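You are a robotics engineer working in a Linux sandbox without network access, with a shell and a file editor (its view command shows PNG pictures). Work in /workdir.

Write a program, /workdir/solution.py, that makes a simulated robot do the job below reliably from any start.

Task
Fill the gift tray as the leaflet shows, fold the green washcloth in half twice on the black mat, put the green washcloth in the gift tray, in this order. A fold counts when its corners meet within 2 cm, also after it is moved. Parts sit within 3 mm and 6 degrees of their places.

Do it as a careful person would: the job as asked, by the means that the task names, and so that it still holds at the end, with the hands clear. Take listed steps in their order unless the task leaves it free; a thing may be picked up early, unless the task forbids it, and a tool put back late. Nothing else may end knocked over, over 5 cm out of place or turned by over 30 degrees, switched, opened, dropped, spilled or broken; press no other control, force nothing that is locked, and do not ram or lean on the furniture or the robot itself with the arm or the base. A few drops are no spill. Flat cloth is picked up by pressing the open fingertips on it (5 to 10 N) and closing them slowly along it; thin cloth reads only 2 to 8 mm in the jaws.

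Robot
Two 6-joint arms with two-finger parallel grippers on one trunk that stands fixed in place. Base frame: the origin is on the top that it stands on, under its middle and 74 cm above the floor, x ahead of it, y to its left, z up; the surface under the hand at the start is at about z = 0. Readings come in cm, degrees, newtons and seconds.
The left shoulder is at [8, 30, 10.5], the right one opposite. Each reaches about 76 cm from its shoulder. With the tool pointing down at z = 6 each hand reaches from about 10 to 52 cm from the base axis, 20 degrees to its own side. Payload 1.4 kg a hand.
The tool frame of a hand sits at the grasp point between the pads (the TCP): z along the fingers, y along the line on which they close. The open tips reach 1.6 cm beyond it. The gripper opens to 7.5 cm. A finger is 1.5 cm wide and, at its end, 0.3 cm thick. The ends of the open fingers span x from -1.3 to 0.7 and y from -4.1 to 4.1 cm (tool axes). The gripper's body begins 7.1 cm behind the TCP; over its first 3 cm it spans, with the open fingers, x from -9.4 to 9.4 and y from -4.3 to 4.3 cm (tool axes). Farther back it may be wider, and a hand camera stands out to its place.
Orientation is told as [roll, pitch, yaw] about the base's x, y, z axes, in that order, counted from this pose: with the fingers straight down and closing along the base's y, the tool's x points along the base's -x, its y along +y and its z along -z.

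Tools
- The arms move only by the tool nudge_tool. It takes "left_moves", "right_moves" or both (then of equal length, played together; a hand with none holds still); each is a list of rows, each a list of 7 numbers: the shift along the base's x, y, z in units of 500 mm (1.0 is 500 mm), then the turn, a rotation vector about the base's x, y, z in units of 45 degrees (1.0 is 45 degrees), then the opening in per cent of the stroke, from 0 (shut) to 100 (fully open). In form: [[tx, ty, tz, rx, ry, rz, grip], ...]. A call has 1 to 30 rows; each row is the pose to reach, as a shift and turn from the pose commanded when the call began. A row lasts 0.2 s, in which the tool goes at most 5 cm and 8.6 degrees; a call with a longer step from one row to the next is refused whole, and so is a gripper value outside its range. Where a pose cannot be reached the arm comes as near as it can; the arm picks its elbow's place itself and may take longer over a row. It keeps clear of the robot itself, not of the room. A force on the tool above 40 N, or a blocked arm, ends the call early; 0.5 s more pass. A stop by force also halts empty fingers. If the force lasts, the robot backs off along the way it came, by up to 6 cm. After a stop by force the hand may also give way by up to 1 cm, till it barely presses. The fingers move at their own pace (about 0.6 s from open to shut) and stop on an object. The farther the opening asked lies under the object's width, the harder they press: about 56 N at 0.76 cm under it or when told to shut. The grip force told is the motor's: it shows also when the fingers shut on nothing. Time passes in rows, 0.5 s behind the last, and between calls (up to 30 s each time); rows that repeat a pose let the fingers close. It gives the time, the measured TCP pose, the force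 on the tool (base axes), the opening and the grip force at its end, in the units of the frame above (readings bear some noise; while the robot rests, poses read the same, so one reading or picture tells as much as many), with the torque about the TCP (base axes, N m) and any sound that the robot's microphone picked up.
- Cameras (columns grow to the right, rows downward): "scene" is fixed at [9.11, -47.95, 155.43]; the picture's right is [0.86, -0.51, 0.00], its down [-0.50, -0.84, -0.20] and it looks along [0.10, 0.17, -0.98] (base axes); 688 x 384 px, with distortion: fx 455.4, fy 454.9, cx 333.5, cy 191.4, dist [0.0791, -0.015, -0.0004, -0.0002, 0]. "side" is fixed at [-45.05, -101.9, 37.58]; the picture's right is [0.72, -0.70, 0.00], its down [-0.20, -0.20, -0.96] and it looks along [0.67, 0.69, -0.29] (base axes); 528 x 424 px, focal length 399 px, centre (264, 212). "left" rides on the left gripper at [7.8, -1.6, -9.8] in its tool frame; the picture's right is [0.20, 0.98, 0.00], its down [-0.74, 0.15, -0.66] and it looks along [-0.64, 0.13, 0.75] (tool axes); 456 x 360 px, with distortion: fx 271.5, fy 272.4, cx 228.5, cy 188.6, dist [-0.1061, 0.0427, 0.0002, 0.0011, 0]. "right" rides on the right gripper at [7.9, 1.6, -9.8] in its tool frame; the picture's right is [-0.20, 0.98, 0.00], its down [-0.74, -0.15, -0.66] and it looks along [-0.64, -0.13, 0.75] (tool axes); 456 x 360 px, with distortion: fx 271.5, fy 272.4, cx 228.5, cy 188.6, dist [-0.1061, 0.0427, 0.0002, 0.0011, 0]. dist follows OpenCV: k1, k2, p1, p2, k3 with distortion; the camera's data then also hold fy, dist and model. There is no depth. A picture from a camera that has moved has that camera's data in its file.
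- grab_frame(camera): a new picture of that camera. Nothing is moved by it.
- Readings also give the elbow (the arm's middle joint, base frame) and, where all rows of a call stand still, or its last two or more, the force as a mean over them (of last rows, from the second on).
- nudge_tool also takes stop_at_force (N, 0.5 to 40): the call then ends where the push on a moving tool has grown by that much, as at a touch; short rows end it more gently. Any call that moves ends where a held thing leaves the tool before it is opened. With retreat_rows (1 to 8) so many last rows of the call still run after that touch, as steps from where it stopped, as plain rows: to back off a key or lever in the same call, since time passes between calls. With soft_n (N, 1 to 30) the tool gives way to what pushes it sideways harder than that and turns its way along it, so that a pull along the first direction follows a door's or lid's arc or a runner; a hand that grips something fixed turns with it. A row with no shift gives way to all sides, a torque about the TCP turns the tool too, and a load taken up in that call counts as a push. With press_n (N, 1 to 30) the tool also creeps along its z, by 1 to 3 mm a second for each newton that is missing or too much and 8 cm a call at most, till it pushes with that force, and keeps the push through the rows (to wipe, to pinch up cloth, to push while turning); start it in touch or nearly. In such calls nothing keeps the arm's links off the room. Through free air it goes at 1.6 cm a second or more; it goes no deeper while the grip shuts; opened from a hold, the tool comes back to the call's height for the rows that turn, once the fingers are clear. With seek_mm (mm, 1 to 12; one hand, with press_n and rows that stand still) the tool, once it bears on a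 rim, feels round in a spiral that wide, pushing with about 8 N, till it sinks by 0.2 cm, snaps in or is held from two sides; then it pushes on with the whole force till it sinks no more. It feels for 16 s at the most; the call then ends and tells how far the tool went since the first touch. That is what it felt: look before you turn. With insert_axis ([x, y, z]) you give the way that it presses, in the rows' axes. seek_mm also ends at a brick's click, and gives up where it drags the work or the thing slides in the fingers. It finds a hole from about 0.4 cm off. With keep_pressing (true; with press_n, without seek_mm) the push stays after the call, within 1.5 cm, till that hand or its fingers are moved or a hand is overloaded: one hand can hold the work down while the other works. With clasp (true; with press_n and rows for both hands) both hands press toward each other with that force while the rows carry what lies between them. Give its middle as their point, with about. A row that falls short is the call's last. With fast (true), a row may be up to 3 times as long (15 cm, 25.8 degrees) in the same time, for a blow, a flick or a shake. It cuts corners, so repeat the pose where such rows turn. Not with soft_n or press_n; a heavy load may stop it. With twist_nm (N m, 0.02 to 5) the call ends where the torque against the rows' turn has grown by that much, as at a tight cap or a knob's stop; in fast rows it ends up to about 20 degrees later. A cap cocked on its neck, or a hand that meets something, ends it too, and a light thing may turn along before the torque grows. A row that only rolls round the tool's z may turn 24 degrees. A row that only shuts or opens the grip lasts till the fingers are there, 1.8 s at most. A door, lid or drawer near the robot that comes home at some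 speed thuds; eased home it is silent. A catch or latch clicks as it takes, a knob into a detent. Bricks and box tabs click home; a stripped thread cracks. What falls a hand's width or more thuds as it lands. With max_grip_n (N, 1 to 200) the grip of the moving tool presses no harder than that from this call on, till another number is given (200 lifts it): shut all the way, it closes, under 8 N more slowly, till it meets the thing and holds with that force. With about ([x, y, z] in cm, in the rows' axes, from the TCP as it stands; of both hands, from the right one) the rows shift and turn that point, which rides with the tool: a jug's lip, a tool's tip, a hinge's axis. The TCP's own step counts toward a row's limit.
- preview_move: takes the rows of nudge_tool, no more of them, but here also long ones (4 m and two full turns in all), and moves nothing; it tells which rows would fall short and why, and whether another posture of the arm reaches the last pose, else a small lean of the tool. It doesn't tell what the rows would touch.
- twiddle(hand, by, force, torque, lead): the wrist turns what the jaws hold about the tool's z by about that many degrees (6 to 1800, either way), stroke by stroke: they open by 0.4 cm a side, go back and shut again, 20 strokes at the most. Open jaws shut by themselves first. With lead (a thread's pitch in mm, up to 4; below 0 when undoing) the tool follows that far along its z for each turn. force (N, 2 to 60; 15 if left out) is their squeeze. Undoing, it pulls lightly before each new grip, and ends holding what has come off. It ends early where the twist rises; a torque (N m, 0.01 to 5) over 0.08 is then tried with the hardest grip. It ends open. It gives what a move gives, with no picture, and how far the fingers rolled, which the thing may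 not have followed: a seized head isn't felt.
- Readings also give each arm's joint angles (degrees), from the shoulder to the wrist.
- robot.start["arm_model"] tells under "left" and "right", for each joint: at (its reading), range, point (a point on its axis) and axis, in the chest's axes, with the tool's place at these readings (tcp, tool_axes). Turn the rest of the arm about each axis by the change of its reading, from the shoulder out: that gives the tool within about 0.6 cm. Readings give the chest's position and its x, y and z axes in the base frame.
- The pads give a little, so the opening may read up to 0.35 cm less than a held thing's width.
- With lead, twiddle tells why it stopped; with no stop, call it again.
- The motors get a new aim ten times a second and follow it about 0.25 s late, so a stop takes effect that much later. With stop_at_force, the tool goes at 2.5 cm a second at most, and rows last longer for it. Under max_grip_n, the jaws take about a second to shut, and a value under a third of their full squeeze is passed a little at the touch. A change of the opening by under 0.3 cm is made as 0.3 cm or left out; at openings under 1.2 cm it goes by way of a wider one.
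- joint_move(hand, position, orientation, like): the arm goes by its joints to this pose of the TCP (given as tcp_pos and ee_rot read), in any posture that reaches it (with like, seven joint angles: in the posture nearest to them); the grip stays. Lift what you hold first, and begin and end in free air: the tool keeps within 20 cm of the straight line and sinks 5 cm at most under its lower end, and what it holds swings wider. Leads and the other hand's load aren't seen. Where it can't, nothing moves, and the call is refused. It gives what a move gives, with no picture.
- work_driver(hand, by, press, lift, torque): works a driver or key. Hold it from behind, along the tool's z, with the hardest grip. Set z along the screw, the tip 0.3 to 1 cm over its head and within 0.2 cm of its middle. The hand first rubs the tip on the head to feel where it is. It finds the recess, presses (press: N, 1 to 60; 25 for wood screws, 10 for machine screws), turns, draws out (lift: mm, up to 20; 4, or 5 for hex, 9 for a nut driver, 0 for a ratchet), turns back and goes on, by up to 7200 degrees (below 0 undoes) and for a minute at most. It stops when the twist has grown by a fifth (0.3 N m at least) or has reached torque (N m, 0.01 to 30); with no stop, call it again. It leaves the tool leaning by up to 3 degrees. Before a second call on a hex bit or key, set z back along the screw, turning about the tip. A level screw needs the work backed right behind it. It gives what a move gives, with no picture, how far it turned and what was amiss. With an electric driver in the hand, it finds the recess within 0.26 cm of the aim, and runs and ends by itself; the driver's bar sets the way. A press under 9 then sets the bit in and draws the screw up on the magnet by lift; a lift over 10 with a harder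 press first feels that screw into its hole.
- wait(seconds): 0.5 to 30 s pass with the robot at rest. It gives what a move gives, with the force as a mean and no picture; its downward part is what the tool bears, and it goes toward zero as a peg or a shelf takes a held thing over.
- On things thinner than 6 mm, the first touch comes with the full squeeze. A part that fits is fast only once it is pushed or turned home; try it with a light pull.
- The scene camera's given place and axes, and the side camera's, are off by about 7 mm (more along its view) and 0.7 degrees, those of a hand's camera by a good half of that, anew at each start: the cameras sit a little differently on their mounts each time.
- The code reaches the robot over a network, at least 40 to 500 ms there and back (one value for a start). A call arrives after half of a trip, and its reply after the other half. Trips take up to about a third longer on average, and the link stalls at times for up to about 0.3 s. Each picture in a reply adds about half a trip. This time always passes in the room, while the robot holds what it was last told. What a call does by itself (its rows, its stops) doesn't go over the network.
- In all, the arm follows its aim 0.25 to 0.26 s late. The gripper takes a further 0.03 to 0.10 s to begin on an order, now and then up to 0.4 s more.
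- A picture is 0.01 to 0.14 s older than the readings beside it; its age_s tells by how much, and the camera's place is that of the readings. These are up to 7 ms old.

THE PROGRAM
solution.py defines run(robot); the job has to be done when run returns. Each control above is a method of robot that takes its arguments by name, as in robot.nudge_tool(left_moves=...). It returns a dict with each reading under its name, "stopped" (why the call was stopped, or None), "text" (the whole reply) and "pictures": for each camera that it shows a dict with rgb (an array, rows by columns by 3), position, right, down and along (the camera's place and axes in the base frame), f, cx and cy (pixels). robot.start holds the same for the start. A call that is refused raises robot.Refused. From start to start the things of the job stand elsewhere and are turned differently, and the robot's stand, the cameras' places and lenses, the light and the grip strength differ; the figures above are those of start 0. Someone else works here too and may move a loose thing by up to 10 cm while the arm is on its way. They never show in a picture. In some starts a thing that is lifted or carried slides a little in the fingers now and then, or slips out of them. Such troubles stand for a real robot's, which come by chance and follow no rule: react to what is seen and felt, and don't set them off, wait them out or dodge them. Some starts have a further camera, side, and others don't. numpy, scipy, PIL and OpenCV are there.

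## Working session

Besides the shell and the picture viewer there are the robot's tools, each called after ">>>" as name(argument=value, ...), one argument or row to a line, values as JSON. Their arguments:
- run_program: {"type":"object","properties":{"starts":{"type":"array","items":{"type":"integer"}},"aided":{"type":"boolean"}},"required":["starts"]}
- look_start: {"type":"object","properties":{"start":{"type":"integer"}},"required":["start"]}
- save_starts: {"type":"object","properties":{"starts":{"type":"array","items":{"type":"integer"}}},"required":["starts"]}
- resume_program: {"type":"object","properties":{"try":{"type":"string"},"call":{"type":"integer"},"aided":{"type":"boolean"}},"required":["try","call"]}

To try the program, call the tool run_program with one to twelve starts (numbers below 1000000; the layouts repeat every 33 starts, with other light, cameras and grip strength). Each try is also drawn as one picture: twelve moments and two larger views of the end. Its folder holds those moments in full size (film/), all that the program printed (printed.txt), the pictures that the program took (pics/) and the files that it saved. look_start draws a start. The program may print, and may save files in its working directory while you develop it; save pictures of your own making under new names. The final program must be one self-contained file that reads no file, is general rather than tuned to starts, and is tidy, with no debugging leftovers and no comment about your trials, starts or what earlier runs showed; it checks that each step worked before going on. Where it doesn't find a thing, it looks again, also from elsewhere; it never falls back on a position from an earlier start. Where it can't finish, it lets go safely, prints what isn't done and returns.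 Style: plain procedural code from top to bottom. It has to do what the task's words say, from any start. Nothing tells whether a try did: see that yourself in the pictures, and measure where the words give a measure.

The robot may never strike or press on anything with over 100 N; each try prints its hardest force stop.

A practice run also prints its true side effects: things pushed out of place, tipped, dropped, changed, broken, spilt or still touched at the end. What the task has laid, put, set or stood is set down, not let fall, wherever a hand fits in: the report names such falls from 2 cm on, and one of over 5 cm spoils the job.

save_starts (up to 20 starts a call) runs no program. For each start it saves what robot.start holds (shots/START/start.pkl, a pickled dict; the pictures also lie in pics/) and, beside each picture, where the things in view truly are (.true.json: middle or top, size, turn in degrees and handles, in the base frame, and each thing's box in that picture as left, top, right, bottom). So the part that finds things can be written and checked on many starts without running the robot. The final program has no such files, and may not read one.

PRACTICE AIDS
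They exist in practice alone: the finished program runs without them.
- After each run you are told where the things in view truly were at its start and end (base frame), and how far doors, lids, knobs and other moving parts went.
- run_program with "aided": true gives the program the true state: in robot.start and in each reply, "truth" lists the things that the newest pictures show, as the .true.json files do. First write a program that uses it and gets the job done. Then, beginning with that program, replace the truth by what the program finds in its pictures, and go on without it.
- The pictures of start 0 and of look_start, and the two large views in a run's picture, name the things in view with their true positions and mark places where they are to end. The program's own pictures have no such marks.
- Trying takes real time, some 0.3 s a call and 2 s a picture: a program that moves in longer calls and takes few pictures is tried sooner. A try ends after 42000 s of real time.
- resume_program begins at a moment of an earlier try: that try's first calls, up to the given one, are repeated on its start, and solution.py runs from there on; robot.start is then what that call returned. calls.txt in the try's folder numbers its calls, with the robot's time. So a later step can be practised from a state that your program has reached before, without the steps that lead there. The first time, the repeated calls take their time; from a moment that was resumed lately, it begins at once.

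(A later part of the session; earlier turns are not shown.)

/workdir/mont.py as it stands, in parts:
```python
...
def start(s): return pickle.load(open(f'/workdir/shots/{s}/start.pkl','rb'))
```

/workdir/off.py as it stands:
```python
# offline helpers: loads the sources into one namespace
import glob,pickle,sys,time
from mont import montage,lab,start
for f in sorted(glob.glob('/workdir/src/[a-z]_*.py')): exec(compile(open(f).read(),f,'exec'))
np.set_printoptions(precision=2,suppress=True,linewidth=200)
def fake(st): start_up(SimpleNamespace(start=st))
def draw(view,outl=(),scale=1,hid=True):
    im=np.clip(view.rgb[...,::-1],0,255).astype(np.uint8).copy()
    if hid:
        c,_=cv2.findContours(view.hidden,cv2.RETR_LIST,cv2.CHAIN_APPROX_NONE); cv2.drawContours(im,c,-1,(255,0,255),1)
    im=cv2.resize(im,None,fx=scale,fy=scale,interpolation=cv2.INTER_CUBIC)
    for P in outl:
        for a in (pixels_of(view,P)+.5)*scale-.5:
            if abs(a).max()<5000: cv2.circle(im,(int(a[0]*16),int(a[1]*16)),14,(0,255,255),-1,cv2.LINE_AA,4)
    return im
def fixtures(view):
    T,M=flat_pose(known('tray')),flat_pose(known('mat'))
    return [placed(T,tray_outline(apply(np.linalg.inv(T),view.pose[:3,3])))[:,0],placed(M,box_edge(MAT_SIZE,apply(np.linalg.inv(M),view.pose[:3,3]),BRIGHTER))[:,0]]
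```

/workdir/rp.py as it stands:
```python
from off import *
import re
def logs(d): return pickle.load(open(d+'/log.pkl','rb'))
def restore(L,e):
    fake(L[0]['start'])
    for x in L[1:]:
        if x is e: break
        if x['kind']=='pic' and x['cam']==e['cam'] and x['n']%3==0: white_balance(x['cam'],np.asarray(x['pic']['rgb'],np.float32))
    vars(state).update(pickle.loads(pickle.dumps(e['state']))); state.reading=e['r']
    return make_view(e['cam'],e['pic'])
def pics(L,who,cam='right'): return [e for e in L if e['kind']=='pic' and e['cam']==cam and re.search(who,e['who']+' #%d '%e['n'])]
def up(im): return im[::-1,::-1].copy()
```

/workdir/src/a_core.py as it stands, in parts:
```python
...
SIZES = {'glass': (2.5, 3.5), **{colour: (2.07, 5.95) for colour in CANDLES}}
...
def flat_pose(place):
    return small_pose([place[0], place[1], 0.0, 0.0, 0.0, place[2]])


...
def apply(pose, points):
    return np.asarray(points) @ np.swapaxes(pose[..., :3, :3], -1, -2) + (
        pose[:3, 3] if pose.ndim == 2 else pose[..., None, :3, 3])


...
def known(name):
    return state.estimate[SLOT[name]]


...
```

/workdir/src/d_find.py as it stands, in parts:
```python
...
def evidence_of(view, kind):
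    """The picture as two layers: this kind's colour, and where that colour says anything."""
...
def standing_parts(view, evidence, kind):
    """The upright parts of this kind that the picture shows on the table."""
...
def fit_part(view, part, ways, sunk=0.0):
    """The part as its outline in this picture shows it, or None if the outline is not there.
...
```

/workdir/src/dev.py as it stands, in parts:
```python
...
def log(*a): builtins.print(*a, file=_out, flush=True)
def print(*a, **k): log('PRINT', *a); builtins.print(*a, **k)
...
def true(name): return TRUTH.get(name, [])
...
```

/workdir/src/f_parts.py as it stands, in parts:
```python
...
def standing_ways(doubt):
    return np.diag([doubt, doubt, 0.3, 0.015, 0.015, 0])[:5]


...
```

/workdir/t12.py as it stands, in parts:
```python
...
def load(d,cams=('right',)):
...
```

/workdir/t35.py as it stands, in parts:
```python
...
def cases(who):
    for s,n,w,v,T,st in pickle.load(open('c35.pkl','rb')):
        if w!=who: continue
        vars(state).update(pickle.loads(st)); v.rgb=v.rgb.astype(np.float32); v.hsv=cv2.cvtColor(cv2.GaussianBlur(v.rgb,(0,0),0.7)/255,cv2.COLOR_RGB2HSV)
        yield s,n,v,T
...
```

View /workdir/runs/014_start16/film.png

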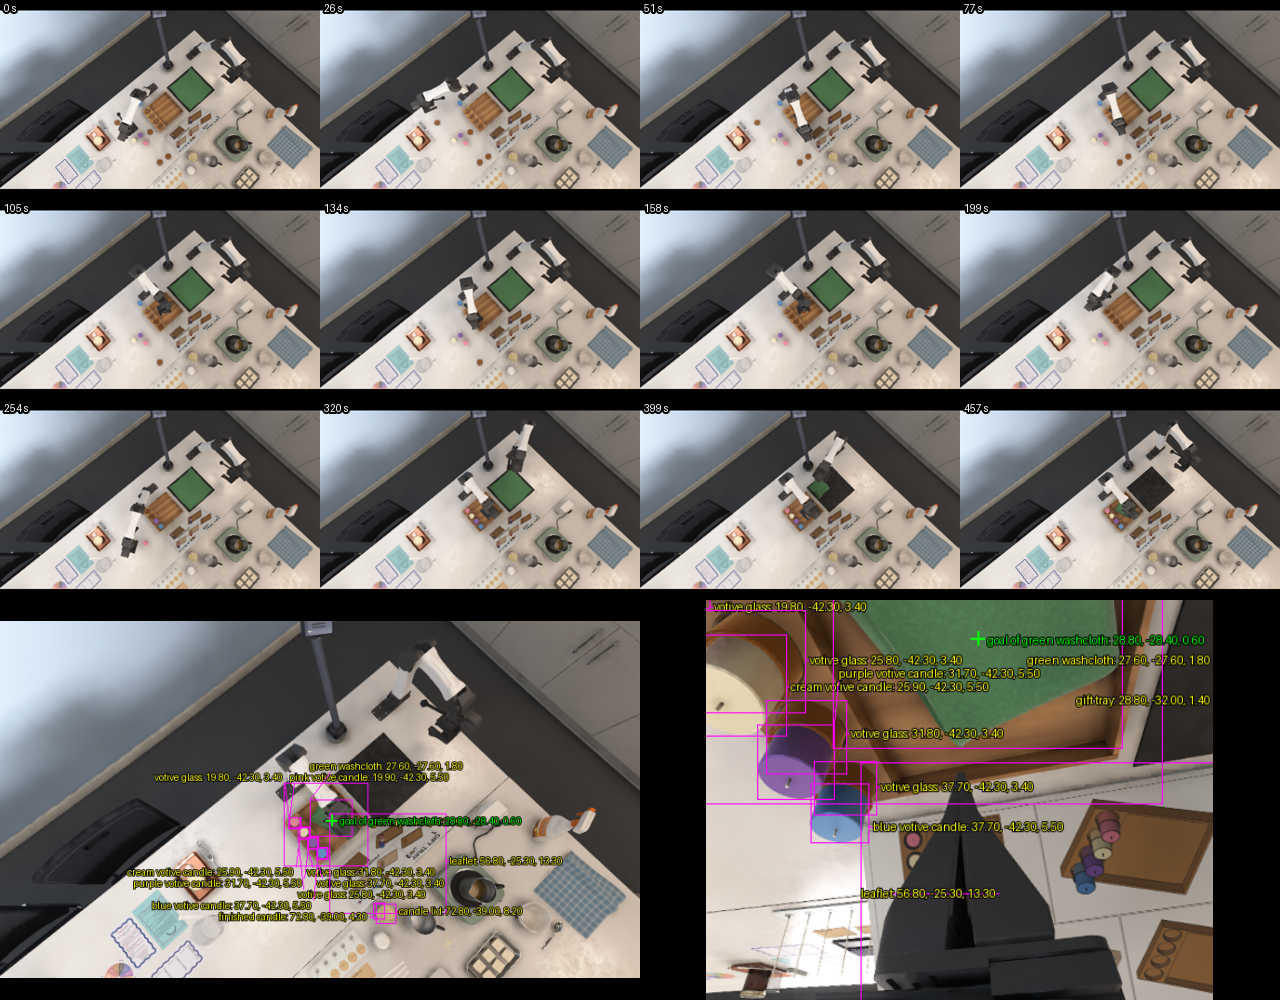

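```bash
cd /workdir && grep -h -A0 "SEEN 4\|SEEN 2\|SEEN 1" runs/014_start*/out.txt | cut -c1-260; cat t35.py
```

```text
SEEN 1 [ 14.94  15.57  15.68 -12.53  43.99 -12.27  43.38  15.86] [28.1  28.31 28.14 28.45] TRUE [[14.9, 15.6, 0.6], [15.6, -12.5, 0.6], [44.0, -12.3, 0.6], [43.3, 15.8, 0.6]] f1 28.4 28.4 all 40.3
--
SEEN 2 [ 15.46  15.65  16.04 -12.53  29.99 -12.61  29.18  15.02] [28.18 13.95 27.64 13.73] TRUE [[15.4, 15.7, 0.6], [16.0, -12.5, 0.6], [16.0, -12.8, 1.8], [15.3, 14.9, 1.9]] f1 0.8 0.3 all 28.5
--
SEEN 4 [ 15.23  -0.22  16.41 -13.52  29.64 -12.82  28.91   0.5 ] [13.36 13.24 13.34 13.7 ] TRUE [[16.2, -12.3, 2.8], [16.0, -12.5, 0.6], [15.8, -12.5, 1.2], [16.2, -13.8, 1.7]] f1 1.5 0.2 all 1.5
--
SEEN 4 [ 20.62 -20.65  22.57 -34.36  35.49 -31.07  33.46 -19.13] [13.84 13.33 12.12 12.94] TRUE [[22.1, -33.4, 3.4], [22.5, -32.7, 0.9], [22.0, -33.4, 1.2], [22.4, -34.7, 1.5]] f1 1.3 0.9 all 2.0
--
SEEN 1 [ 14.99  14.49  16.3  -13.42  44.61 -12.69  43.38  15.32] [27.94 28.32 28.04 28.41] TRUE [[14.9, 14.6, 0.6], [16.2, -13.5, 0.6], [44.6, -12.7, 0.6], [43.3, 15.4, 0.6]] f1 28.4 28.4 all 40.3
--
SEEN 2 [ 15.28  14.61  16.42 -13.51  30.18 -13.43  29.09  14.24] [28.15 13.76 27.69 13.81] TRUE [[15.3, 14.7, 0.6], [16.4, -13.5, 0.6], [16.2, -13.5, 2.0], [15.2, 13.8, 1.9]] f1 0.9 0.2 all 28.2
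--
SEEN 4 [ 15.54  -1.14  16.28 -13.47  29.83 -13.56  29.21  -0.27] [12.34 13.55 13.31 13.7 ] TRUE [[16.8, -13.1, 2.9], [16.4, -13.5, 0.6], [15.9, -13.4, 1.2], [16.6, -14.3, 1.7]] f1 1.2 0.5 all 1.2
--
SEEN 4 [ 19.39 -22.85  22.77 -34.84  34.69 -31.34  32.34 -19.51] [12.46 12.42 12.06 13.37] TRUE [[23.0, -34.6, 4.4], [23.8, -33.3, 0.9], [22.4, -34.5, 2.0], [23.4, -35.5, 1.8]] f1 1.0 1.8 all 2.2
--
SEEN 1 [14.97 45.57 15.65 17.44 44.04 17.72 43.32 45.86] [28.14 28.39 28.15 28.36] TRUE [[14.9, 45.6, 0.6], [15.6, 17.5, 0.6], [44.0, 17.7, 0.6], [43.3, 45.8, 0.6]] f1 28.4 28.4 all 40.3
--
SEEN 2 [15.19 45.51 16.12 17.67 29.97 17.1  28.95 45.45] [27.86 13.86 28.37 13.76] TRUE [[15.2, 45.6, 0.6], [16.1, 17.6, 0.6], [16.6, 17.8, 2.1], [15.2, 44.6, 1.9]] f1 1.0 0.5 all 28.0
--
SEEN 4 [15.95 30.99 16.22 17.06 29.56 17.28 29.34 30.29] [13.93 13.34 13.02 13.41] TRUE [[16.1, 17.7, 3.3], [16.1, 17.6, 0.6], [16.4, 17.7, 1.2], [15.9, 17.0, 1.6]] f1 0.7 0.3 all 0.9
--
SEEN 4 [21.74  8.34 23.86 -4.55 36.   -2.29 34.24 10.16] [13.07 12.35 12.57 12.63] TRUE [[23.0, -4.4, 3.8], [23.6, -4.5, 0.9], [23.4, -4.3, 1.6], [23.5, -5.1, 1.9]] f1 0.9 0.3 all 0.9
--
SEEN 1 [ 14.93  15.61  15.6  -12.49  44.04 -12.27  43.42  15.82] [28.11 28.43 28.1  28.49] TRUE [[14.9, 15.6, 0.6], [15.6, -12.5, 0.6], [44.0, -12.3, 0.6], [43.3, 15.8, 0.6]] f1 28.4 28.4 all 40.3
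--
SEEN 2 [ 15.37  15.61  16.1  -12.54  30.03 -12.72  29.27  15.07] [28.17 13.93 27.8  13.92] TRUE [[15.4, 15.7, 0.6], [16.0, -12.5, 0.6], [16.1, -12.9, 1.8], [15.4, 14.9, 1.9]] f1 0.8 0.4 all 28.6
--
SEEN 4 [ 15.13  -0.36  16.11 -13.05  29.68 -12.75  28.81   0.32] [12.72 13.58 13.09 13.7 ] TRUE [[16.2, -12.5, 3.4], [16.0, -12.5, 0.6], [15.8, -12.9, 1.2], [15.9, -13.4, 1.7]] f1 0.9 0.4 all 0.9
--
SEEN 4 [ 20.3  -22.06  22.56 -35.17  34.5  -32.34  33.26 -20.38] [13.3  12.28 12.02 13.07] TRUE [[22.4, -34.8, 3.2], [23.1, -33.8, 0.9], [22.5, -35.1, 1.1], [22.6, -35.5, 1.7]] f1 0.7 1.4 all 1.8
--
SEEN 1 [ 15.05  15.55  15.69 -12.52  44.05 -12.26  43.39  15.74] [28.08 28.36 28.01 28.35] TRUE [[14.9, 15.6, 0.6], [15.6, -12.5, 0.6], [44.0, -12.3, 0.6], [43.3, 15.8, 0.6]] f1 28.4 28.4 all 40.3
--
SEEN 2 [ 15.39  15.67  15.92 -12.53  29.87 -12.75  28.98  15.07] [28.21 13.95 27.83 13.6 ] TRUE [[15.4, 15.7, 0.6], [15.9, -12.5, 0.6], [15.9, -12.8, 1.8], [15.2, 14.8, 1.9]] f1 0.9 0.3 all 28.5
--
SEEN 4 [ 15.13  -0.53  15.81 -13.94  29.51 -12.78  28.95  -0.17] [13.42 13.75 12.62 13.83] TRUE [[16.0, -13.2, 2.7], [15.9, -12.5, 0.6], [15.7, -12.5, 1.2], [15.5, -14.2, 1.6]] f1 1.1 0.2 all 1.7
--
SEEN 4 [ 20.07 -21.69  22.31 -34.63  34.29 -31.8   33.39 -19.45] [13.13 12.31 12.39 13.5 ] TRUE [[21.9, -33.9, 2.8], [23.2, -33.6, 0.9], [22.4, -33.5, 1.5], [22.3, -35.0, 1.1]] f1 1.2 0.8 all 1.7
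--
SEEN 1 [ 15.05  15.58  15.64 -12.47  44.01 -12.28  43.37  15.8 ] [28.06 28.37 28.09 28.32] TRUE [[14.9, 15.6, 0.6], [15.6, -12.5, 0.6], [44.0, -12.3, 0.6], [43.3, 15.8, 0.6]] f1 28.4 28.4 all 40.3
--
SEEN 2 [ 15.39  15.6   16.02 -12.58  29.93 -12.81  29.12  14.95] [28.19 13.91 27.77 13.74] TRUE [[15.4, 15.7, 0.6], [15.9, -12.5, 0.6], [16.1, -13.1, 1.8], [15.3, 14.7, 1.9]] f1 1.0 0.6 all 28.8
--
SEEN 4 [ 14.98  -0.37  16.01 -13.46  29.45 -12.75  28.66   0.76] [13.13 13.45 13.53 13.73] TRUE [[16.1, -12.3, 3.2], [15.9, -12.5, 0.6], [15.7, -12.5, 1.2], [15.8, -13.8, 1.6]] f1 1.5 0.2 all 1.5
--
SEEN 4 [ 19.69 -22.15  22.55 -34.86  34.88 -32.06  32.54 -19.12] [13.03 12.64 13.15 13.2 ] TRUE [[22.3, -33.9, 3.5], [22.4, -34.4, 0.9], [22.1, -34.2, 1.4], [22.6, -35.3, 1.3]] f1 1.4 0.4 all 1.4
--
SEEN 1 [ 14.96  15.57  15.65 -12.5   44.03 -12.37  43.36  15.8 ] [28.07 28.38 28.18 28.4 ] TRUE [[14.9, 15.6, 0.6], [15.6, -12.5, 0.6], [44.0, -12.3, 0.6], [43.3, 15.8, 0.6]] f1 28.4 28.4 all 40.3
--
SEEN 2 [ 15.32  15.66  16.31 -12.59  29.93 -12.82  28.99  15.01] [28.27 13.62 27.85 13.68] TRUE [[15.3, 15.7, 0.6], [16.2, -12.5, 0.6], [16.4, -12.9, 1.5], [15.4, 14.6, 2.0]] f1 1.1 0.4 all 28.6
--
SEEN 4 [ 15.    -0.13  16.27 -12.63  29.55 -12.92  28.75   0.63] [12.57 13.29 13.57 13.77] TRUE [[16.7, -12.1, 3.2], [16.2, -12.5, 0.6], [16.0, -12.6, 1.3], [16.5, -13.3, 1.9]] f1 1.2 0.2 all 1.2
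--
SEEN 4 [ 19.13 -23.79  22.22 -35.74  34.59 -33.23  32.12 -20.65] [12.34 12.62 12.82 13.36] TRUE [[22.5, -35.1, 3.6], [22.3, -35.9, 0.9], [21.9, -35.7, 1.7], [23.1, -36.8, 2.5]] f1 1.8 0.4 all 1.8
--
SEEN 1 [ 14.98  15.58  15.65 -12.53  44.02 -12.32  43.33  15.86] [28.12 28.37 28.19 28.35] TRUE [[14.9, 15.6, 0.6], [15.6, -12.5, 0.6], [44.0, -12.3, 0.6], [43.3, 15.8, 0.6]] f1 28.4 28.4 all 40.3
--
SEEN 2 [ 15.51  15.64  15.98 -12.57  29.93 -12.81  29.15  15.03] [28.21 13.95 27.85 13.65] TRUE [[15.4, 15.7, 0.6], [16.0, -12.5, 0.6], [16.0, -12.9, 1.8], [15.4, 14.8, 2.0]] f1 0.9 0.4 all 28.6
--
SEEN 4 [ 15.14  -0.13  15.77 -12.94  29.63 -12.86  28.95  -0.06] [12.82 13.86 12.82 13.8 ] TRUE [[16.1, -12.7, 3.2], [16.0, -12.5, 0.6], [15.8, -13.0, 1.2], [15.5, -13.2, 1.7]] f1 0.8 0.5 all 0.9
--
SEEN 4 [ 21.06 -21.76  23.32 -34.76  35.87 -32.61  34.22 -20.37] [13.19 12.74 12.36 13.24] TRUE [[22.7, -33.9, 5.1], [23.2, -32.9, 0.9], [22.7, -34.3, 2.5], [22.6, -34.7, 3.6]] f1 0.8 1.5 all 1.9
--
SEEN 1 [14.92 45.65 15.61 17.41 44.03 17.7  43.4  45.82] [28.25 28.42 28.13 28.48] TRUE [[14.9, 45.6, 0.6], [15.6, 17.5, 0.6], [44.0, 17.7, 0.6], [43.3, 45.8, 0.6]] f1 28.4 28.4 all 40.3
--
SEEN 1 [15.13 45.59 16.47 17.38 44.05 18.12 43.32 45.56] [28.24 27.59 27.44 28.19] TRUE [[15.1, 45.6, 0.6], [16.5, 17.4, 0.6], [43.8, 18.2, 1.2], [43.3, 45.6, 0.6]] f1 28.2 27.3 all 39.7
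--
SEEN 1 [15.18 45.55 16.67 17.38 44.16 18.32 43.37 45.62] [28.21 27.5  27.31 28.2 ] TRUE [[15.2, 45.6, 0.6], [16.7, 17.4, 0.6], [44.0, 18.4, 1.1], [43.2, 45.6, 0.6]] f1 28.0 27.3 all 39.6
--
SEEN 1 [15.17 45.56 16.71 17.43 44.11 18.47 43.15 45.65] [28.17 27.42 27.2  27.97] TRUE [[15.2, 45.5, 0.6], [16.7, 17.4, 0.6], [44.0, 18.5, 1.0], [43.1, 45.6, 0.6]] f1 27.9 27.3 all 39.5
--
SEEN 2 [15.17 45.38 16.8  17.56 30.4  17.06 29.   45.48] [27.87 13.61 28.45 13.83] TRUE [[15.2, 45.5, 0.6], [16.8, 17.5, 0.6], [16.9, 17.6, 1.3], [15.2, 44.5, 1.9]] f1 1.0 0.1 all 28.0
--
SEEN 4 [16.13 30.32 17.28 15.95 30.01 17.46 29.32 30.66] [14.42 12.82 13.22 13.19] TRUE [[17.2, 17.0, 2.7], [16.8, 17.5, 0.6], [17.0, 17.5, 1.2], [17.1, 15.7, 1.6]] f1 1.3 0.2 all 1.8
--
SEEN 4 [19.94 10.73 22.84 -4.56 34.49 -0.46 33.04 11.21] [15.55 12.35 11.75 13.11] TRUE [[22.4, -4.0, 2.5], [20.4, -0.1, 1.1], [22.6, -3.0, 0.9], [22.9, -4.7, 0.9]] f1 0.9 3.6 all 5.2
--
SEEN 1 [ 14.96  15.52  15.74 -12.47  44.04 -12.28  43.4   15.8 ] [28.   28.3  28.09 28.43] TRUE [[14.9, 15.6, 0.6], [15.6, -12.5, 0.6], [44.0, -12.3, 0.6], [43.3, 15.8, 0.6]] f1 28.4 28.4 all 40.3
--
SEEN 2 [ 15.47  15.65  16.12 -12.65  30.09 -12.66  29.11  15.05] [28.31 13.97 27.73 13.66] TRUE [[15.4, 15.7, 0.6], [16.0, -12.5, 0.6], [16.0, -12.9, 1.7], [15.1, 14.8, 1.9]] f1 0.9 0.4 all 28.6
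--
SEEN 4 [ 14.92  -0.81  16.04 -13.97  29.77 -12.6   29.11   0.18] [13.21 13.8  12.81 14.22] TRUE [[16.4, -13.3, 2.8], [16.1, -12.5, 0.6], [15.8, -12.7, 1.1], [15.8, -14.2, 1.5]] f1 1.1 0.4 all 1.7
--
SEEN 4 [ 19.13 -22.02  22.96 -34.25  34.43 -30.98  32.4  -18.19] [12.81 11.93 12.95 13.8 ] TRUE [[22.6, -34.0, 3.2], [23.2, -33.0, 0.9], [22.7, -33.8, 1.2], [23.0, -34.7, 1.2]] f1 0.8 0.9 all 1.7
--
SEEN 1 [15.   44.42 16.14 16.26 44.61 17.01 43.42 45.16] [28.19 28.48 28.17 28.44] TRUE [[15.0, 44.4, 0.6], [16.2, 16.3, 0.6], [44.5, 17.1, 0.6], [43.4, 45.2, 0.6]] f1 28.4 28.3 all 40.2
--
SEEN 2 [15.18 44.25 17.2  16.47 31.09 16.27 28.68 44.55] [27.85 13.9  28.38 13.51] TRUE [[15.1, 44.4, 0.6], [17.2, 16.3, 0.6], [17.8, 16.3, 2.4], [15.1, 43.5, 2.0]] f1 0.9 0.6 all 28.2
--
SEEN 4 [15.58 29.36 17.41 15.96 30.59 16.45 29.45 30.16] [13.53 13.18 13.76 13.89] TRUE [[17.5, 16.8, 3.1], [17.2, 16.3, 0.6], [17.3, 16.2, 1.3], [17.3, 15.8, 2.0]] f1 1.0 0.1 all 1.0
--
SEEN 4 [19.22  7.31 23.39 -4.44 34.79  0.57 32.01 10.79] [12.47 12.46 10.6  13.26] TRUE [[22.9, -4.1, 3.4], [23.6, -4.8, 0.9], [23.1, -4.9, 1.7], [23.5, -5.1, 2.3]] f1 1.2 0.5 all 1.2
--
SEEN 1 [ 14.91  15.51  15.64 -12.45  44.02 -12.28  43.36  15.84] [27.97 28.38 28.13 28.45] TRUE [[14.9, 15.6, 0.6], [15.6, -12.5, 0.6], [44.0, -12.3, 0.6], [43.3, 15.8, 0.6]] f1 28.4 28.4 all 40.3
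--
SEEN 2 [ 15.37  15.65  15.9  -12.55  29.87 -12.73  29.08  15.  ] [28.21 13.96 27.75 13.73] TRUE [[15.4, 15.7, 0.6], [15.9, -12.5, 0.6], [15.9, -12.8, 1.7], [15.2, 14.9, 1.9]] f1 0.8 0.3 all 28.5
--
SEEN 4 [ 15.    -0.03  15.89 -12.76  29.49 -12.76  28.73   0.36] [12.76 13.61 13.14 13.74] TRUE [[16.4, -12.2, 3.0], [15.9, -12.5, 0.6], [15.6, -12.9, 1.2], [15.9, -13.3, 1.7]] f1 1.2 0.5 all 1.2
--
SEEN 4 [ 19.11 -23.52  22.66 -35.9   35.01 -32.14  32.29 -20.18] [12.88 12.91 12.26 13.6 ] TRUE [[22.6, -34.8, 3.6], [22.8, -35.2, 0.9], [22.6, -35.9, 1.2], [22.9, -36.1, 1.7]] f1 1.3 0.7 all 1.3
# standing-part fits from perturbed guesses; caches registered views
from rp import *
import off,os
if not os.path.exists('c35.pkl'):
    C=[]
    for d in sorted(glob.glob('runs/014_*')):
        L=logs(d)
        for e in pics(L,'close_in|look_from<search'):
            if e['n']>100 and d.endswith('13'): continue
            v=restore(L,e); register(v); v.fit=None; state.leaflet=state.leaflet@make_pose([-16,0,.5],np.eye(3))
            T=[(t['name'].split()[0].replace('votive','glass'),on_tray(np.r_[t['centre'][:2],0]-[28.8,-32+30*(int(d[14:]) in(13,19,24)),0])) for t in e['truth'] if 'votive' in t['name'] and t['centre'][2]<(2,3.5)['candle' in t['name']]]
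            v.rgb=v.rgb.astype(np.float16); v.hsv=None
            C.append((d[14:],e['n'],e['who'][:5],v,T,pickle.dumps({k:x for k,x in vars(state).items() if k not in('robot','reading','greys')})))
    pickle.dump(C,open('c35.pkl','wb'))
def cases(who):
    for s,n,w,v,T,st in pickle.load(open('c35.pkl','rb')):
        if w!=who: continue
        vars(state).update(pickle.loads(st)); v.rgb=v.rgb.astype(np.float32); v.hsv=cv2.cvtColor(cv2.GaussianBlur(v.rgb,(0,0),0.7)/255,cv2.COLOR_RGB2HSV)
        yield s,n,v,T
if __name__=='__main__':
    rng=np.random.default_rng(0); R={}; t0=time.time()
    for s,n,v,T in cases('close'):
        g=apply(tool_in(v),[0,0,8]); p=min(state.parts,key=lambda p:np.linalg.norm(p.foot-g)); o=[]
        if not T or min(np.linalg.norm(p.foot-f) for k,f in T)>2.5: print('no part',s,n,p.kind,fit_part(v,p,standing_ways(.5+p.blur)) is not None); continue
        for k in range(3):
            q=SimpleNamespace(**vars(p)); q.foot=p.foot+rng.normal(size=3)*[.5,.5,0]*(k>0); f=fit_part(v,q,standing_ways(.5+p.blur)); o.append(np.r_[f.foot,f.share] if f else [np.nan]*4)
        o=np.array(o); R.setdefault(p.kind,[]).append(o)
        if np.isnan(o).any() or np.ptp(o[:,:3],0).max()>.25 or abs(o[:,2]).max()>.6: print(s,n,p.kind,o[:,3],o[:,2],np.ptp(o[:,:2],0))
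    for k,o in R.items(): o=np.array(o); print(k,len(o),'share',np.nanpercentile(o[...,3],[0,10,50]),'z',np.nanmean(o[...,2]).round(2),np.nanstd(o[...,2]).round(2))
    print(time.time()-t0)
```

```bash
cd /workdir && cat > t36.py <<'E'
from t35 import *
R=[]
t0=time.time()
for who in ('look_',):
  for s,n,v,T in cases(who):
    for kind in SIZES:
        ev=evidence_of(v,kind)
        for p in standing_parts(v,ev,kind):
            d=min([np.linalg.norm(p.foot-f) for k,f in T if k==kind]+[99])
            f=fit_part(v,p,standing_ways(.3+p.blur/2)) if p.blur<1.2 else None
            loc=apply(np.linalg.inv(flat_pose(known('tray'))),p.foot)
            R.append((s,n,kind,p.blur,d,f.share if f else 0,loc[0],loc[1], min([np.linalg.norm(f.foot[:2]-ff[:2]) for k,ff in T if k==kind]+[99]) if f else -1))
print(time.time()-t0)
G=[r for r in R if r[4]<2.5 and r[3]<1.2]; print('true close',len(G),'unconfirmed',sum(r[5]==0 for r in G))
for r in G:
    if r[5]==0: print(' miss',r[:3],np.round(r[3:],2))
for r in R:
    if r[4]>=2.5: print(' false',r[:3],np.round(r[3:],2))
E
python3 t36.py; python3 - <<'E'
import pickle,numpy as np,json,glob
P=[]
for s in range(33):
    f=f'/workdir/shots/{s}/pics/'
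    T={}
    for j in glob.glob(f'/workdir/shots/{s}/**/*.true.json',recursive=True):
        d=json.load(open(j)); d=d if isinstance(d,list) else d.get('things',d)
        for t in d:
            if 'votive' in t['name']: T[tuple(t['centre'])]=t['name']
    dy=30*(s in(13,19,24))
    P+=[(c[0]-28.8,c[1]+32-dy,s) for c in T]
P=np.array(P); print(len(P),P.min(0),P.max(0)); print(np.sort(P[:,1])[:10],np.sort(P[:,1])[-10:],np.sort(P[:,0])[-10:],np.sort(P[:,0])[:10])
E
```

```text
46.91108822822571
true close 278 unconfirmed 10
 miss ('11', 16, 'glass') [  0.52   0.46   0.   -23.12 -16.22  -1.  ]
 miss ('15', 18, 'blue') [  0.43   0.25   0.   -24.87 -11.19  -1.  ]
 miss ('16', 22, 'blue') [  0.43   0.26   0.   -18.7  -10.76  -1.  ]
 miss ('17', 8, 'glass') [  1.05   0.63   0.     6.56 -29.72  -1.  ]
 miss ('17', 8, 'glass') [  0.61   0.45   0.    -4.52 -27.45  -1.  ]
 miss ('17', 12, 'glass') [  0.59   0.66   0.    -3.98 -27.41  -1.  ]
 miss ('18', 24, 'glass') [  0.6    0.32   0.    18.56 -24.37  -1.  ]
 miss ('19', 20, 'purple') [  0.56   0.28   0.   -11.91 -22.81  -1.  ]
 miss ('19', 56, 'purple') [  0.52   0.15   0.   -12.08 -22.45  -1.  ]
 miss ('20', 22, 'cream') [  0.81   2.04   0.   -15.12  -8.29  -1.  ]
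 false ('14', 14, 'glass') [  1.85  20.28   0.   -14.67 -55.06  -1.  ]
 false ('16', 16, 'glass') [  2.32  18.2    0.   -15.63 -54.7   -1.  ]
 false ('18', 14, 'glass') [  2.18  21.01   0.   -14.64 -54.56  -1.  ]
 false ('24', 14, 'glass') [  0.86  34.88   0.   -27.23 -53.52  -1.  ]
264 [-32.8 -41.    0. ] [34.5 -8.8 32. ]
[-41.  -40.8 -40.8 -40.5 -40.2 -39.9 -39.9 -39.5 -39.4 -39.2] [-11.9 -11.8 -11.8 -11.3 -11.1 -11.1 -11.  -10.8 -10.6  -8.8] [28.2 28.3 28.8 30.1 30.4 30.5 30.6 30.8 31.7 34.5] [-32.8 -28.8 -28.4 -28.3 -28.2 -27.7 -27.2 -26.8 -26.2 -26. ]
```

```bash
cd /workdir && grep -h "^placed" runs/014_start*/out.txt | sed 's/array//g' | awk '{k=$2; print}' | sort -k2,2 | cut -c8-90 | awk 'NR%2==0' | paste - - | column -t -s$'\t' | head -40; grep -h "^placed" runs/014_start*/out.txt | grep -c None; python3 - <<'E'
import pickle,glob,collections,re
C=collections.Counter()
for d in glob.glob('/workdir/runs/01[1-4]_*'):
    try: L=pickle.load(open(d+'/log.pkl','rb'))
    except Exception: continue
    for e in L:
        if e['kind']=='move':
            if e['r']['stopped']: C['S '+re.sub(r'[\d.]+','N',e['r']['stopped'])[:200]]+=1
            if e['extra']: C['X '+re.sub(r'-?[\d.]+','N',e['extra'])[:160]]+=1
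for k,v in C.most_common(22): print(v,k)
print([k for k in L[-3]['r']] if L[-3]['kind']=='move' else L[-1]['r'].keys())
E
```

```text
1
114 X stops so far: N, the hardest at N N
7 S stopped in row N (right hand): it sank and bears again, or is held from two sides; the commanded pose is now the measured one
7 X stopped in row N (right hand): it sank and bears again, or is held from two sides; the commanded pose is now the measured one
6 S stopped in row N (right hand): the force on the tool passed its limit at N N (the readings are from after the stop); the commanded pose is now the measured one
6 X stops so far: N, the hardest at N N stopped in row N (right hand): the force on the tool passed its limit at N N (the readings are from after the stop); the com
1 S stopped in row N (right hand): the held thing left the tool; the commanded pose is now the measured one
1 X stopped in row N (right hand): the held thing left the tool; the commanded pose is now the measured one
dict_keys(['stopped', 'time_s', 'left_tcp_pos', 'left_ee_rot', 'left_force', 'left_ft_torque', 'left_finger_gap', 'left_gripper_force', 'left_joint angles', 'left_elbow', 'right_tcp_pos', 'right_ee_rot', 'right_force', 'right_ft_torque', 'right_finger_gap', 'right_gripper_force', 'right_joint angles', 'right_elbow', "right joints allow a turn about the tool's z of", 'chest position', 'chest axes', 'stops so far'])bash: column: command not found
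```

```bash
cd /workdir && python3 - <<'E'
import glob,re,numpy as np
np.set_printoptions(precision=2,suppress=True,linewidth=200)
R={}
for f in sorted(glob.glob('runs/014_*/out.txt')):
    for l in open(f):
        if l.startswith('placed'):
            if 'None' in l: print(f,l.strip()); continue
            R.setdefault('glass' if 'glass' in l else 'candle',[]).append([float(x) for x in re.findall(r'-?\d+\.\d*',l)])
for k,a in R.items():
    a=np.array(a); print(k,len(a),'\n mean',a.mean(0),'\n sd',a.std(0),'\n min',a.min(0),'\n max',a.max(0))
E
grep -n "left the tool" runs/01[1-4]*/out.txt | cut -c1-200; sed -n '/^#1[5-9] /,/^#3[0-3] /p' runs/014_start13/out.txt | cut -c1-190 | head -50
```

```text
runs/014_start10/out.txt placed glass None
glass 52 
 mean [-0.04  0.01  0.03  0.13  0.16  0.77] 
 sd [0.24 0.05 0.16 0.29 0.17 0.1 ] 
 min [-0.33 -0.12 -0.34 -0.4  -0.21  0.6 ] 
 max [0.94 0.15 0.38 0.71 0.53 0.96]
candle 49 
 mean [-0.14  0.05  0.15  0.33  0.03  0.94] 
 sd [0.2  0.07 0.11 0.32 0.21 0.04] 
 min [-0.38 -0.13 -0.1  -0.84 -0.54  0.81] 
 max [0.97 0.18 0.41 0.79 0.66 1.  ]
runs/014_start13/out.txt:42:#36 t=60.4 19r 9s  | r [13.07, -12.87, 8.05] [2.2, -4.3, 81.9] F[-2.2, -4.5, -2.7] g1.96 stopped in row 5 (right hand): the held thing left the tool; the commanded pose is 
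#15 t=26.9 13r 7s  | r [15.98, -46.4, 13.05] [-0.4, 8.9, -59.6] F[0.1, -1.5, 0.4] g7.52  
#16 pic right look_from<search<fill_tray
#17 t=28.8 5r 3s  | r [21.67, -40.63, 13.23] [0.1, 8.9, -35.0] F[1.6, -1.4, 1.0] g7.52  
#18 pic right look_from<search<fill_tray
#19 t=30.8 5r 4s  | r [24.33, -33.37, 13.1] [0.5, 8.9, -11.3] F[0.7, -0.9, 0.1] g7.52  
#20 pic right look_from<search<fill_tray
#21 t=32.9 5r 3s  | r [24.12, -25.78, 13.23] [0.8, 9.0, 12.9] F[-4.4, -1.7, -3.8] g7.52  
#22 pic right look_from<search<fill_tray
#23 t=35.0 5r 4s  | r [20.74, -18.88, 13.39] [1.3, 8.4, 36.7] F[2.4, 2.5, 3.1] g7.52  
#24 pic right look_from<search<fill_tray
#25 t=39.2 8r 7s  | r [30.89, -31.17, 7.76] [0.5, -3.9, -3.3] F[0.3, 1.0, 2.2] g6.48  
#26 pic right close_in<take<seat
close_in glass [ 31.88 -31.     0.  ] [-0.11  0.35  0.1 ] 0.98
#27 t=41.4 5r 4s  | r [31.2, -31.13, 3.27] [0.7, -3.8, -3.4] F[0.9, 0.7, 2.8] g6.48  
#28 t=45.0 3r 8s {'max_grip_n': 30} | r [31.1, -31.04, 3.12] [0.7, -3.5, -3.6] F[0.2, -0.1, 0.4] g0.0  
#29 t=46.4 2r 2s  | r [31.11, -31.0, 3.12] [0.7, -3.5, -3.6] F[0.0, 0.3, -1.0] g6.56  
#30 t=47.6 3r 2s  | r [30.8, -30.95, 7.32] [0.7, -3.2, -3.6] F[-1.3, -0.2, -1.8] g6.56  
```

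```bash
cd /workdir && python3 - <<'E'
import pickle
for s in range(0,40):
    d=pickle.load(open(f'shots/{s}/start.pkl','rb'))
    if s in (0,1,2,5,7,11,13,19,24,30,35): print(s,d['left_tcp_pos'],d['left_ee_rot'],d['right_tcp_pos'],d['right_ee_rot'],list(d['pictures']))
E
grep -n "hover\|touch\|pinched\|SEEN" runs/014_start19/out.txt | cut -c1-210 | head -24
```

```text
0 [39.76, 29.63, 10.89] [-0.3, 1.2, 0.0] [18.76, -62.88, 11.69] [-1.0, 0.1, -0.2] ['scene', 'right', 'left', 'side']
1 [39.66, 29.66, 11.03] [-0.3, 1.5, 0.0] [18.77, -62.82, 11.74] [-0.8, 0.1, -0.3] ['scene', 'right', 'left', 'side']
2 [39.8, 29.64, 10.84] [-0.3, 1.3, 0.0] [18.77, -62.9, 11.75] [-1.0, 0.1, -0.3] ['scene', 'right', 'left', 'side']
5 [39.75, 29.71, 11.27] [-0.2, 1.3, 0.1] [18.83, -62.79, 11.94] [-0.6, 0.0, -0.3] ['scene', 'right', 'left', 'side']
7 [39.59, 29.69, 11.35] [-0.2, 1.7, 0.0] [18.76, -62.85, 11.7] [-0.8, 0.1, -0.2] ['scene', 'right', 'left', 'side']
11 [39.7, 29.68, 10.98] [-0.2, 1.3, 0.1] [18.68, -62.88, 11.76] [-1.0, 0.3, -0.2] ['scene', 'right', 'left', 'side']
13 [39.29, 29.68, 10.99] [-0.3, 2.4, 0.1] [39.7, -29.67, 11.77] [0.2, 2.2, 0.0] ['scene', 'right', 'left', 'side']
19 [39.74, 29.66, 11.28] [-0.2, 1.3, 0.0] [39.44, -29.69, 12.11] [0.2, 2.8, 0.0] ['scene', 'right', 'left', 'side']
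24 [39.72, 29.65, 10.99] [-0.2, 1.4, 0.1] [39.73, -29.67, 11.85] [0.2, 2.2, -0.1] ['scene', 'right', 'left', 'side']
30 [39.68, 29.67, 10.26] [-0.3, 1.3, 0.0] [18.72, -62.96, 12.22] [-1.4, 0.3, -0.1] ['scene', 'right', 'left', 'side']
35 [39.79, 29.62, 10.84] [-0.3, 1.3, 0.0] [18.77, -62.91, 11.75] [-1.0, 0.1, -0.3] ['scene', 'right', 'left', 'side']
269:SEEN 1 [14.92 45.65 15.61 17.41 44.03 17.7  43.4  45.82] [28.25 28.42 28.13 28.48] TRUE [[14.9, 45.6, 0.6], [15.6, 17.5, 0.6], [44.0, 17.7, 0.6], [43.3, 45.8, 0.6]] f1 28.4 28.4 all 40.3
272:#190 pic right look_from<look_down_on<hover
274:#192 pic left hover<take_cloth<first_fold
275:#193 pic right hover<take_cloth<first_fold
276:hover left lean 18 18 True off -0.05 open 4.30 reg 1.00 47
277:hover right lean 39 18 True off -0.25 open 4.62 reg 1.00 77
282:touch [0.11 0.02 0.42] [0.21 0.06 0.71]
284:pinched (array([0.73, 0.09, 0.54]), 0.59) (array([1.16, 0.39, 0.75]), 0.26)
302:SEEN 1 [15.13 45.59 16.47 17.38 44.05 18.12 43.32 45.56] [28.24 27.59 27.44 28.19] TRUE [[15.1, 45.6, 0.6], [16.5, 17.4, 0.6], [43.8, 18.2, 1.2], [43.3, 45.6, 0.6]] f1 28.2 27.3 all 39.7
305:#216 pic right look_from<look_down_on<hover
307:#218 pic left hover<take_cloth<first_fold
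308:#219 pic right hover<take_cloth<first_fold
309:hover left lean 18 18 True off -0.05 open 4.30 reg 1.00 47
310:hover right lean 42 18 True off -0.44 open 4.62 reg 0.94 74
316:touch [0.26 0.15 0.46] [ 0.11 -0.03  0.7 ]
318:pinched (array([0.81, 0.31, 0.56]), 0.36) (array([1.33, 0.18, 0.76]), 0.26)
336:SEEN 1 [15.18 45.55 16.67 17.38 44.16 18.32 43.37 45.62] [28.21 27.5  27.31 28.2 ] TRUE [[15.2, 45.6, 0.6], [16.7, 17.4, 0.6], [44.0, 18.4, 1.1], [43.2, 45.6, 0.6]] f1 28.0 27.3 all 39.6
339:#243 pic right look_from<look_down_on<hover
341:#245 pic left hover<take_cloth<first_fold
342:#246 pic right hover<take_cloth<first_fold
343:hover left lean 18 18 True off 0.05 open 4.30 reg 1.00 48
344:hover right lean 42 18 True off -0.41 open 4.52 reg 0.94 76
349:touch [-0.03  0.12  0.42] [ 0.01 -0.05  0.7 ]
351:pinched (array([0.56, 0.18, 0.51]), 0.65) (array([1.15, 0.43, 0.72]), 0.26)
```

View /workdir/runs/014_start19/film.png

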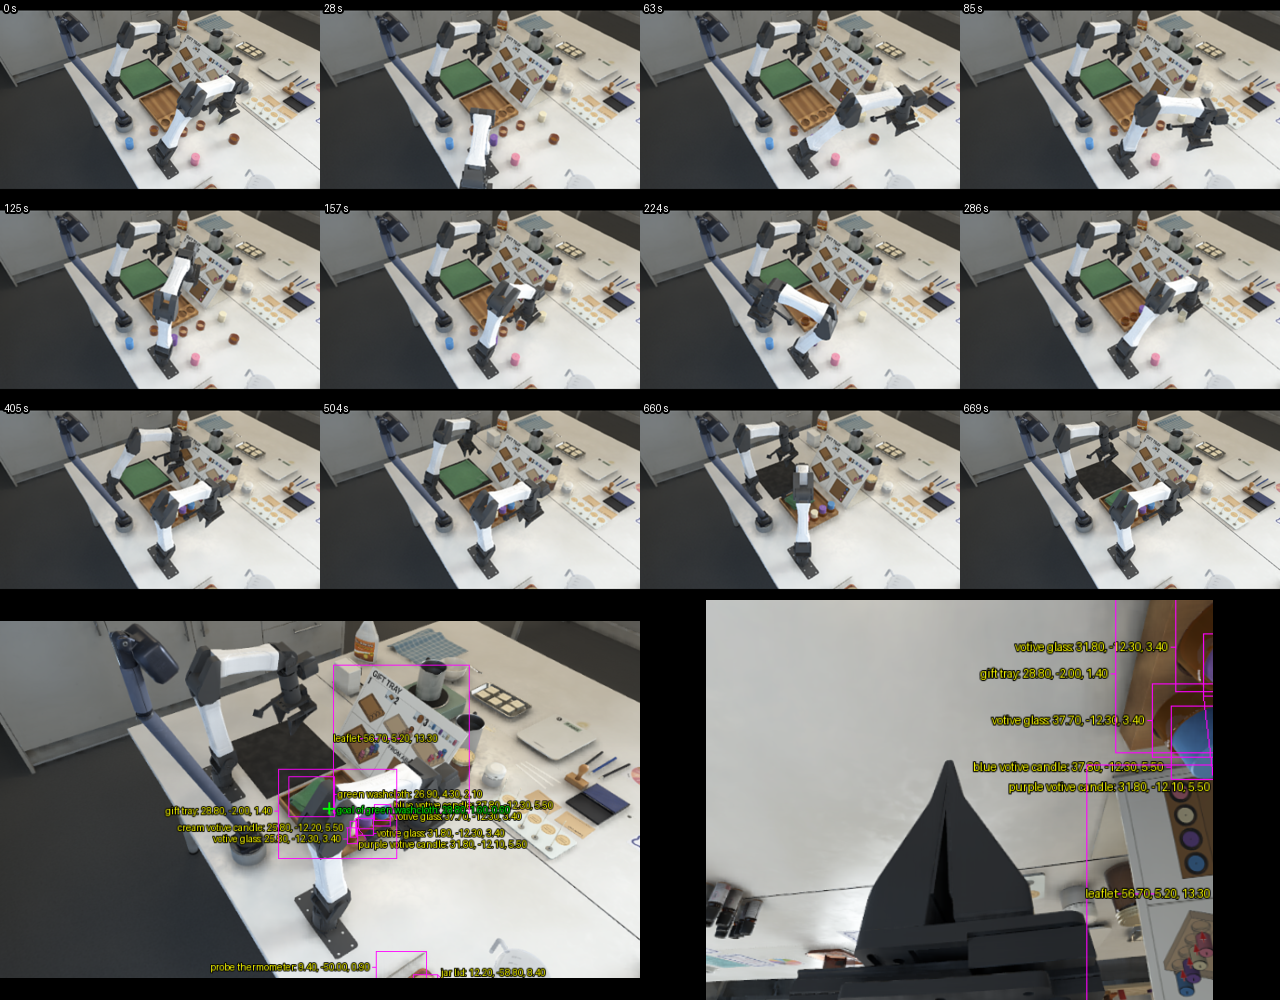

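```bash
cd /workdir && cat t27.py; for s in 3 11 13 24; do echo == $s; grep "^hover\|^pinched\|^touch\|^landed\|^target\|^laid" runs/014_start$s/out.txt | sed 's/array//g' | cut -c1-120; done
```

```text
# kinematic dry run of the cloth steps
from t15 import *
import off
G=off.__dict__
def log(*a): pass
G['log']=log; G['TRUE_MAT']=lambda:0; G['dev_look']=lambda h:0; G['cloth_truth']=lambda:''
class Fake:
    def nudge_tool(s,**k):
        r=dict(state.reading); r['stopped']=None; msg=[]
        for h in SIDE:
            if h+'_moves' not in k: continue
            R=np.array(k[h+'_moves']); o=read_pose(h); assert len(R)<=30
            P=make_pose(o[:3,3]+R[:,:3]*50,Rotation.from_rotvec(R[:,3:6]*45,degrees=True).as_matrix()@o[:3,:3]); A=np.concatenate([[o],P])
            assert np.linalg.norm(np.diff(A[:,:3,3],axis=0),axis=1).max()<=5 and np.linalg.norm(turn_between(A[:-1],A[1:]),axis=1).max()<=8.6
            if 'press_n' in k and not R[:,:6].any(): P=shifted(P,UP*(0.9+(dy_z[0])-apply(P[-1],[0,0,1.4])[2]))
            g=max(R[-1,6]*.075,.8); c=clearance(h,P,max(g,finger_gap(h))); j=np.degrees(joints_of(h,P))
            import inspect; who=[f.function for f in inspect.stack(0)[1:7] if f.function not in('nudge','follow','travel','grip')][:2]
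            if c.min()<1.5 or not reachable(h,P).all(): print('  ',who,h,len(R),'clear %.1f at'%c.min(),P[c.argmin(),:3,3],'' if reachable(h,P).all() else j[reachable(h,P).argmin()])
            r[h+'_tcp_pos']=P[-1,:3,3]; r[h+'_ee_rot']=Rotation.from_matrix(P[-1,:3,:3]@POINTING_DOWN).as_euler('xyz',degrees=True); r[h+'_finger_gap']=g
        N[0]+=len(R)*.2+.7
        return r
dy_z=[0]
for s in (0,13):
    setup(s); N=[0]; dy=30*(s==13); state.robot=Fake()
    state.parts=[SimpleNamespace(kind=k,foot=on_tray(r*[1,1,0]+UP*SEAT_HEIGHT[k]),axis=UP,loose=False,blur=0) for r in RECESSES for k in('glass','blue')]
    G['look']=lambda h:SimpleNamespace(camera=h,pose=hand_pose(h)@camera_in_tool(h),fit=SimpleNamespace(share=1,count=1))
    G['register']=lambda v:True
    G['outermost']=lambda v,g,o,l:(g.mean((0,1)),True)
    pp=plan_pinch
    def spy(*a,**k):
        t=time.time(); p=pp(*a,**k); print(a[0],p.layers,'side',p.side,'in',p.inward[:2],'lean',p.lean,p.last_lean,p.edge,p.opening,*landing(p),'%.1fs'%(time.time()-t)); return p
    G['plan_pinch']=spy
    print('start',s); fold_and_pack(); rest(SIDE); print('time',N)
    G['plan_pinch']=pp
== 3
hover left lean 18 18 True off -0.25 open 4.30 reg 0.95 192
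hover right lean 18 18 True off -0.04 open 4.05 reg 0.97 101
touch [ 0.12 -0.07  0.21] [-0.08 -0.04  0.31]
pinched (([ 0.83, -0.13,  0.27]), 0.34) (([0.55, 0.14, 0.45]), 0.36)
target left True [0.5 0.1 0. ]
target right True [ 0.3 -0.2  0. ]
landed (([ 0.16, -0.04,  0.16]), 0.34) (([0.13, 0.15, 0.12]), 0.36)
hover left lean 3 3 True off 0.45 open 5.70 reg 0.96 68
touch [0.02 0.03 0.23]
pinched (([-0.04,  0.9 ,  0.49]), 0.7)
target left False [ 1.54 -0.16  0.  ]
landed (([0.03, 0.19, 0.01]), 0.62)
hover right lean 6 6 True off -0.35 open 6.50 reg 0.92 121
touch [-0.11  0.02  0.25]
pinched (([0.73, 0.11, 1.13]), 1.12)
laid [-0.08  0.42  0.3 ] 1.07 
== 11
hover left lean 18 18 True off -0.15 open 4.30 reg 0.82 129
hover right lean 18 18 True off 0.05 open 3.65 reg 0.98 112
touch [-0.01 -0.18  0.16] [ 0.07 -0.08  0.28]
pinched (([ 0.74, -0.19,  0.24]), 0.52) (([0.52, 0.1 , 0.38]), 0.48)
target left True [0.3 0.1 0. ]
target right True [-0.  -0.1  0. ]
landed (([ 0.22, -0.05,  0.01]), 0.32) (([0.18, 0.14, 0.04]), 0.46)
hover left lean 3 3 True off 0.35 open 5.70 reg 1.00 68
touch [-0.06  0.1   0.17]
pinched (([-0.07,  1.06,  0.42]), 0.64)
target left False [1.4 0.1 0. ]
landed (([0.07, 0.2 , 0.1 ]), 0.6)
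hover right lean 6 6 False off -0.45 open 5.05 reg 0.97 122
touch [-0.1   0.02  0.53]
pinched (([ 0.79, -0.54,  1.23]), 1.22)
laid [0.09 0.25 0.22] 1.16 
== 13
hover left lean 18 18 True off -0.15 open 4.30 reg 1.00 45
hover right lean 39 18 True off -0.15 open 4.62 reg 1.00 79
touch [0.2  0.17 0.38] [-0.01 -0.07  0.69]
pinched (([0.74, 0.21, 0.55]), 0.36) (([1.04, 0.17, 0.73]), 0.32)
target left True [0.24 0.05 0.  ]
target right True [ 0.7 -0.   0. ]
landed (([0.15, 0.04, 0.11]), 0.36) (([0.27, 0.04, 0.04]), 0.32)
hover left lean 3 3 True off 0.38 open 5.00 reg 1.00 68
touch [0.01 0.1  0.21]
pinched (([0.05, 0.68, 0.52]), 0.76)
target left False [ 1.7 -0.2  0. ]
landed (([-0.05,  0.19, -0.01]), 0.68)
hover left lean 6 6 True off 0.25 open 6.30 reg 0.97 116
touch [-0.12  0.02  0.35]
pinched (([ 0.03, -0.81,  1.27]), 1.12)
laid [0.24 0.67 0.52] 1.08 
== 24
hover left lean 18 18 True off -0.05 open 4.30 reg 1.00 47
hover right lean 42 18 True off -0.05 open 4.22 reg 0.96 79
touch [-0.04  0.08  0.52] [ 0.24 -0.06  0.64]
pinched (([0.6 , 0.11, 0.63]), 0.62) (([0.99, 0.28, 0.69]), 0.34)
target left True [0.1 0.  0. ]
target right True [1.05 0.14 0.  ]
landed (([0.16, 0.14, 0.12]), 0.37) (([ 0.19, -0.06,  0.1 ]), 0.31)
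hover left lean 3 3 True off 0.35 open 5.70 reg 0.98 63
touch [ 0.05 -0.03  0.27]
pinched (([0.05, 0.83, 0.68]), 0.71)
target left False [ 1.97 -0.26  0.  ]
landed (([-0.02,  0.23, -0.  ]), 0.62)
hover left lean 6 6 False off 0.25 open 4.85 reg 0.89 108
touch [ 0.   -0.16  0.39]
pinched (([ 0.09, -0.81,  1.22]), 1.08)
laid [-0.06  0.8   0.77] 1.02 
```

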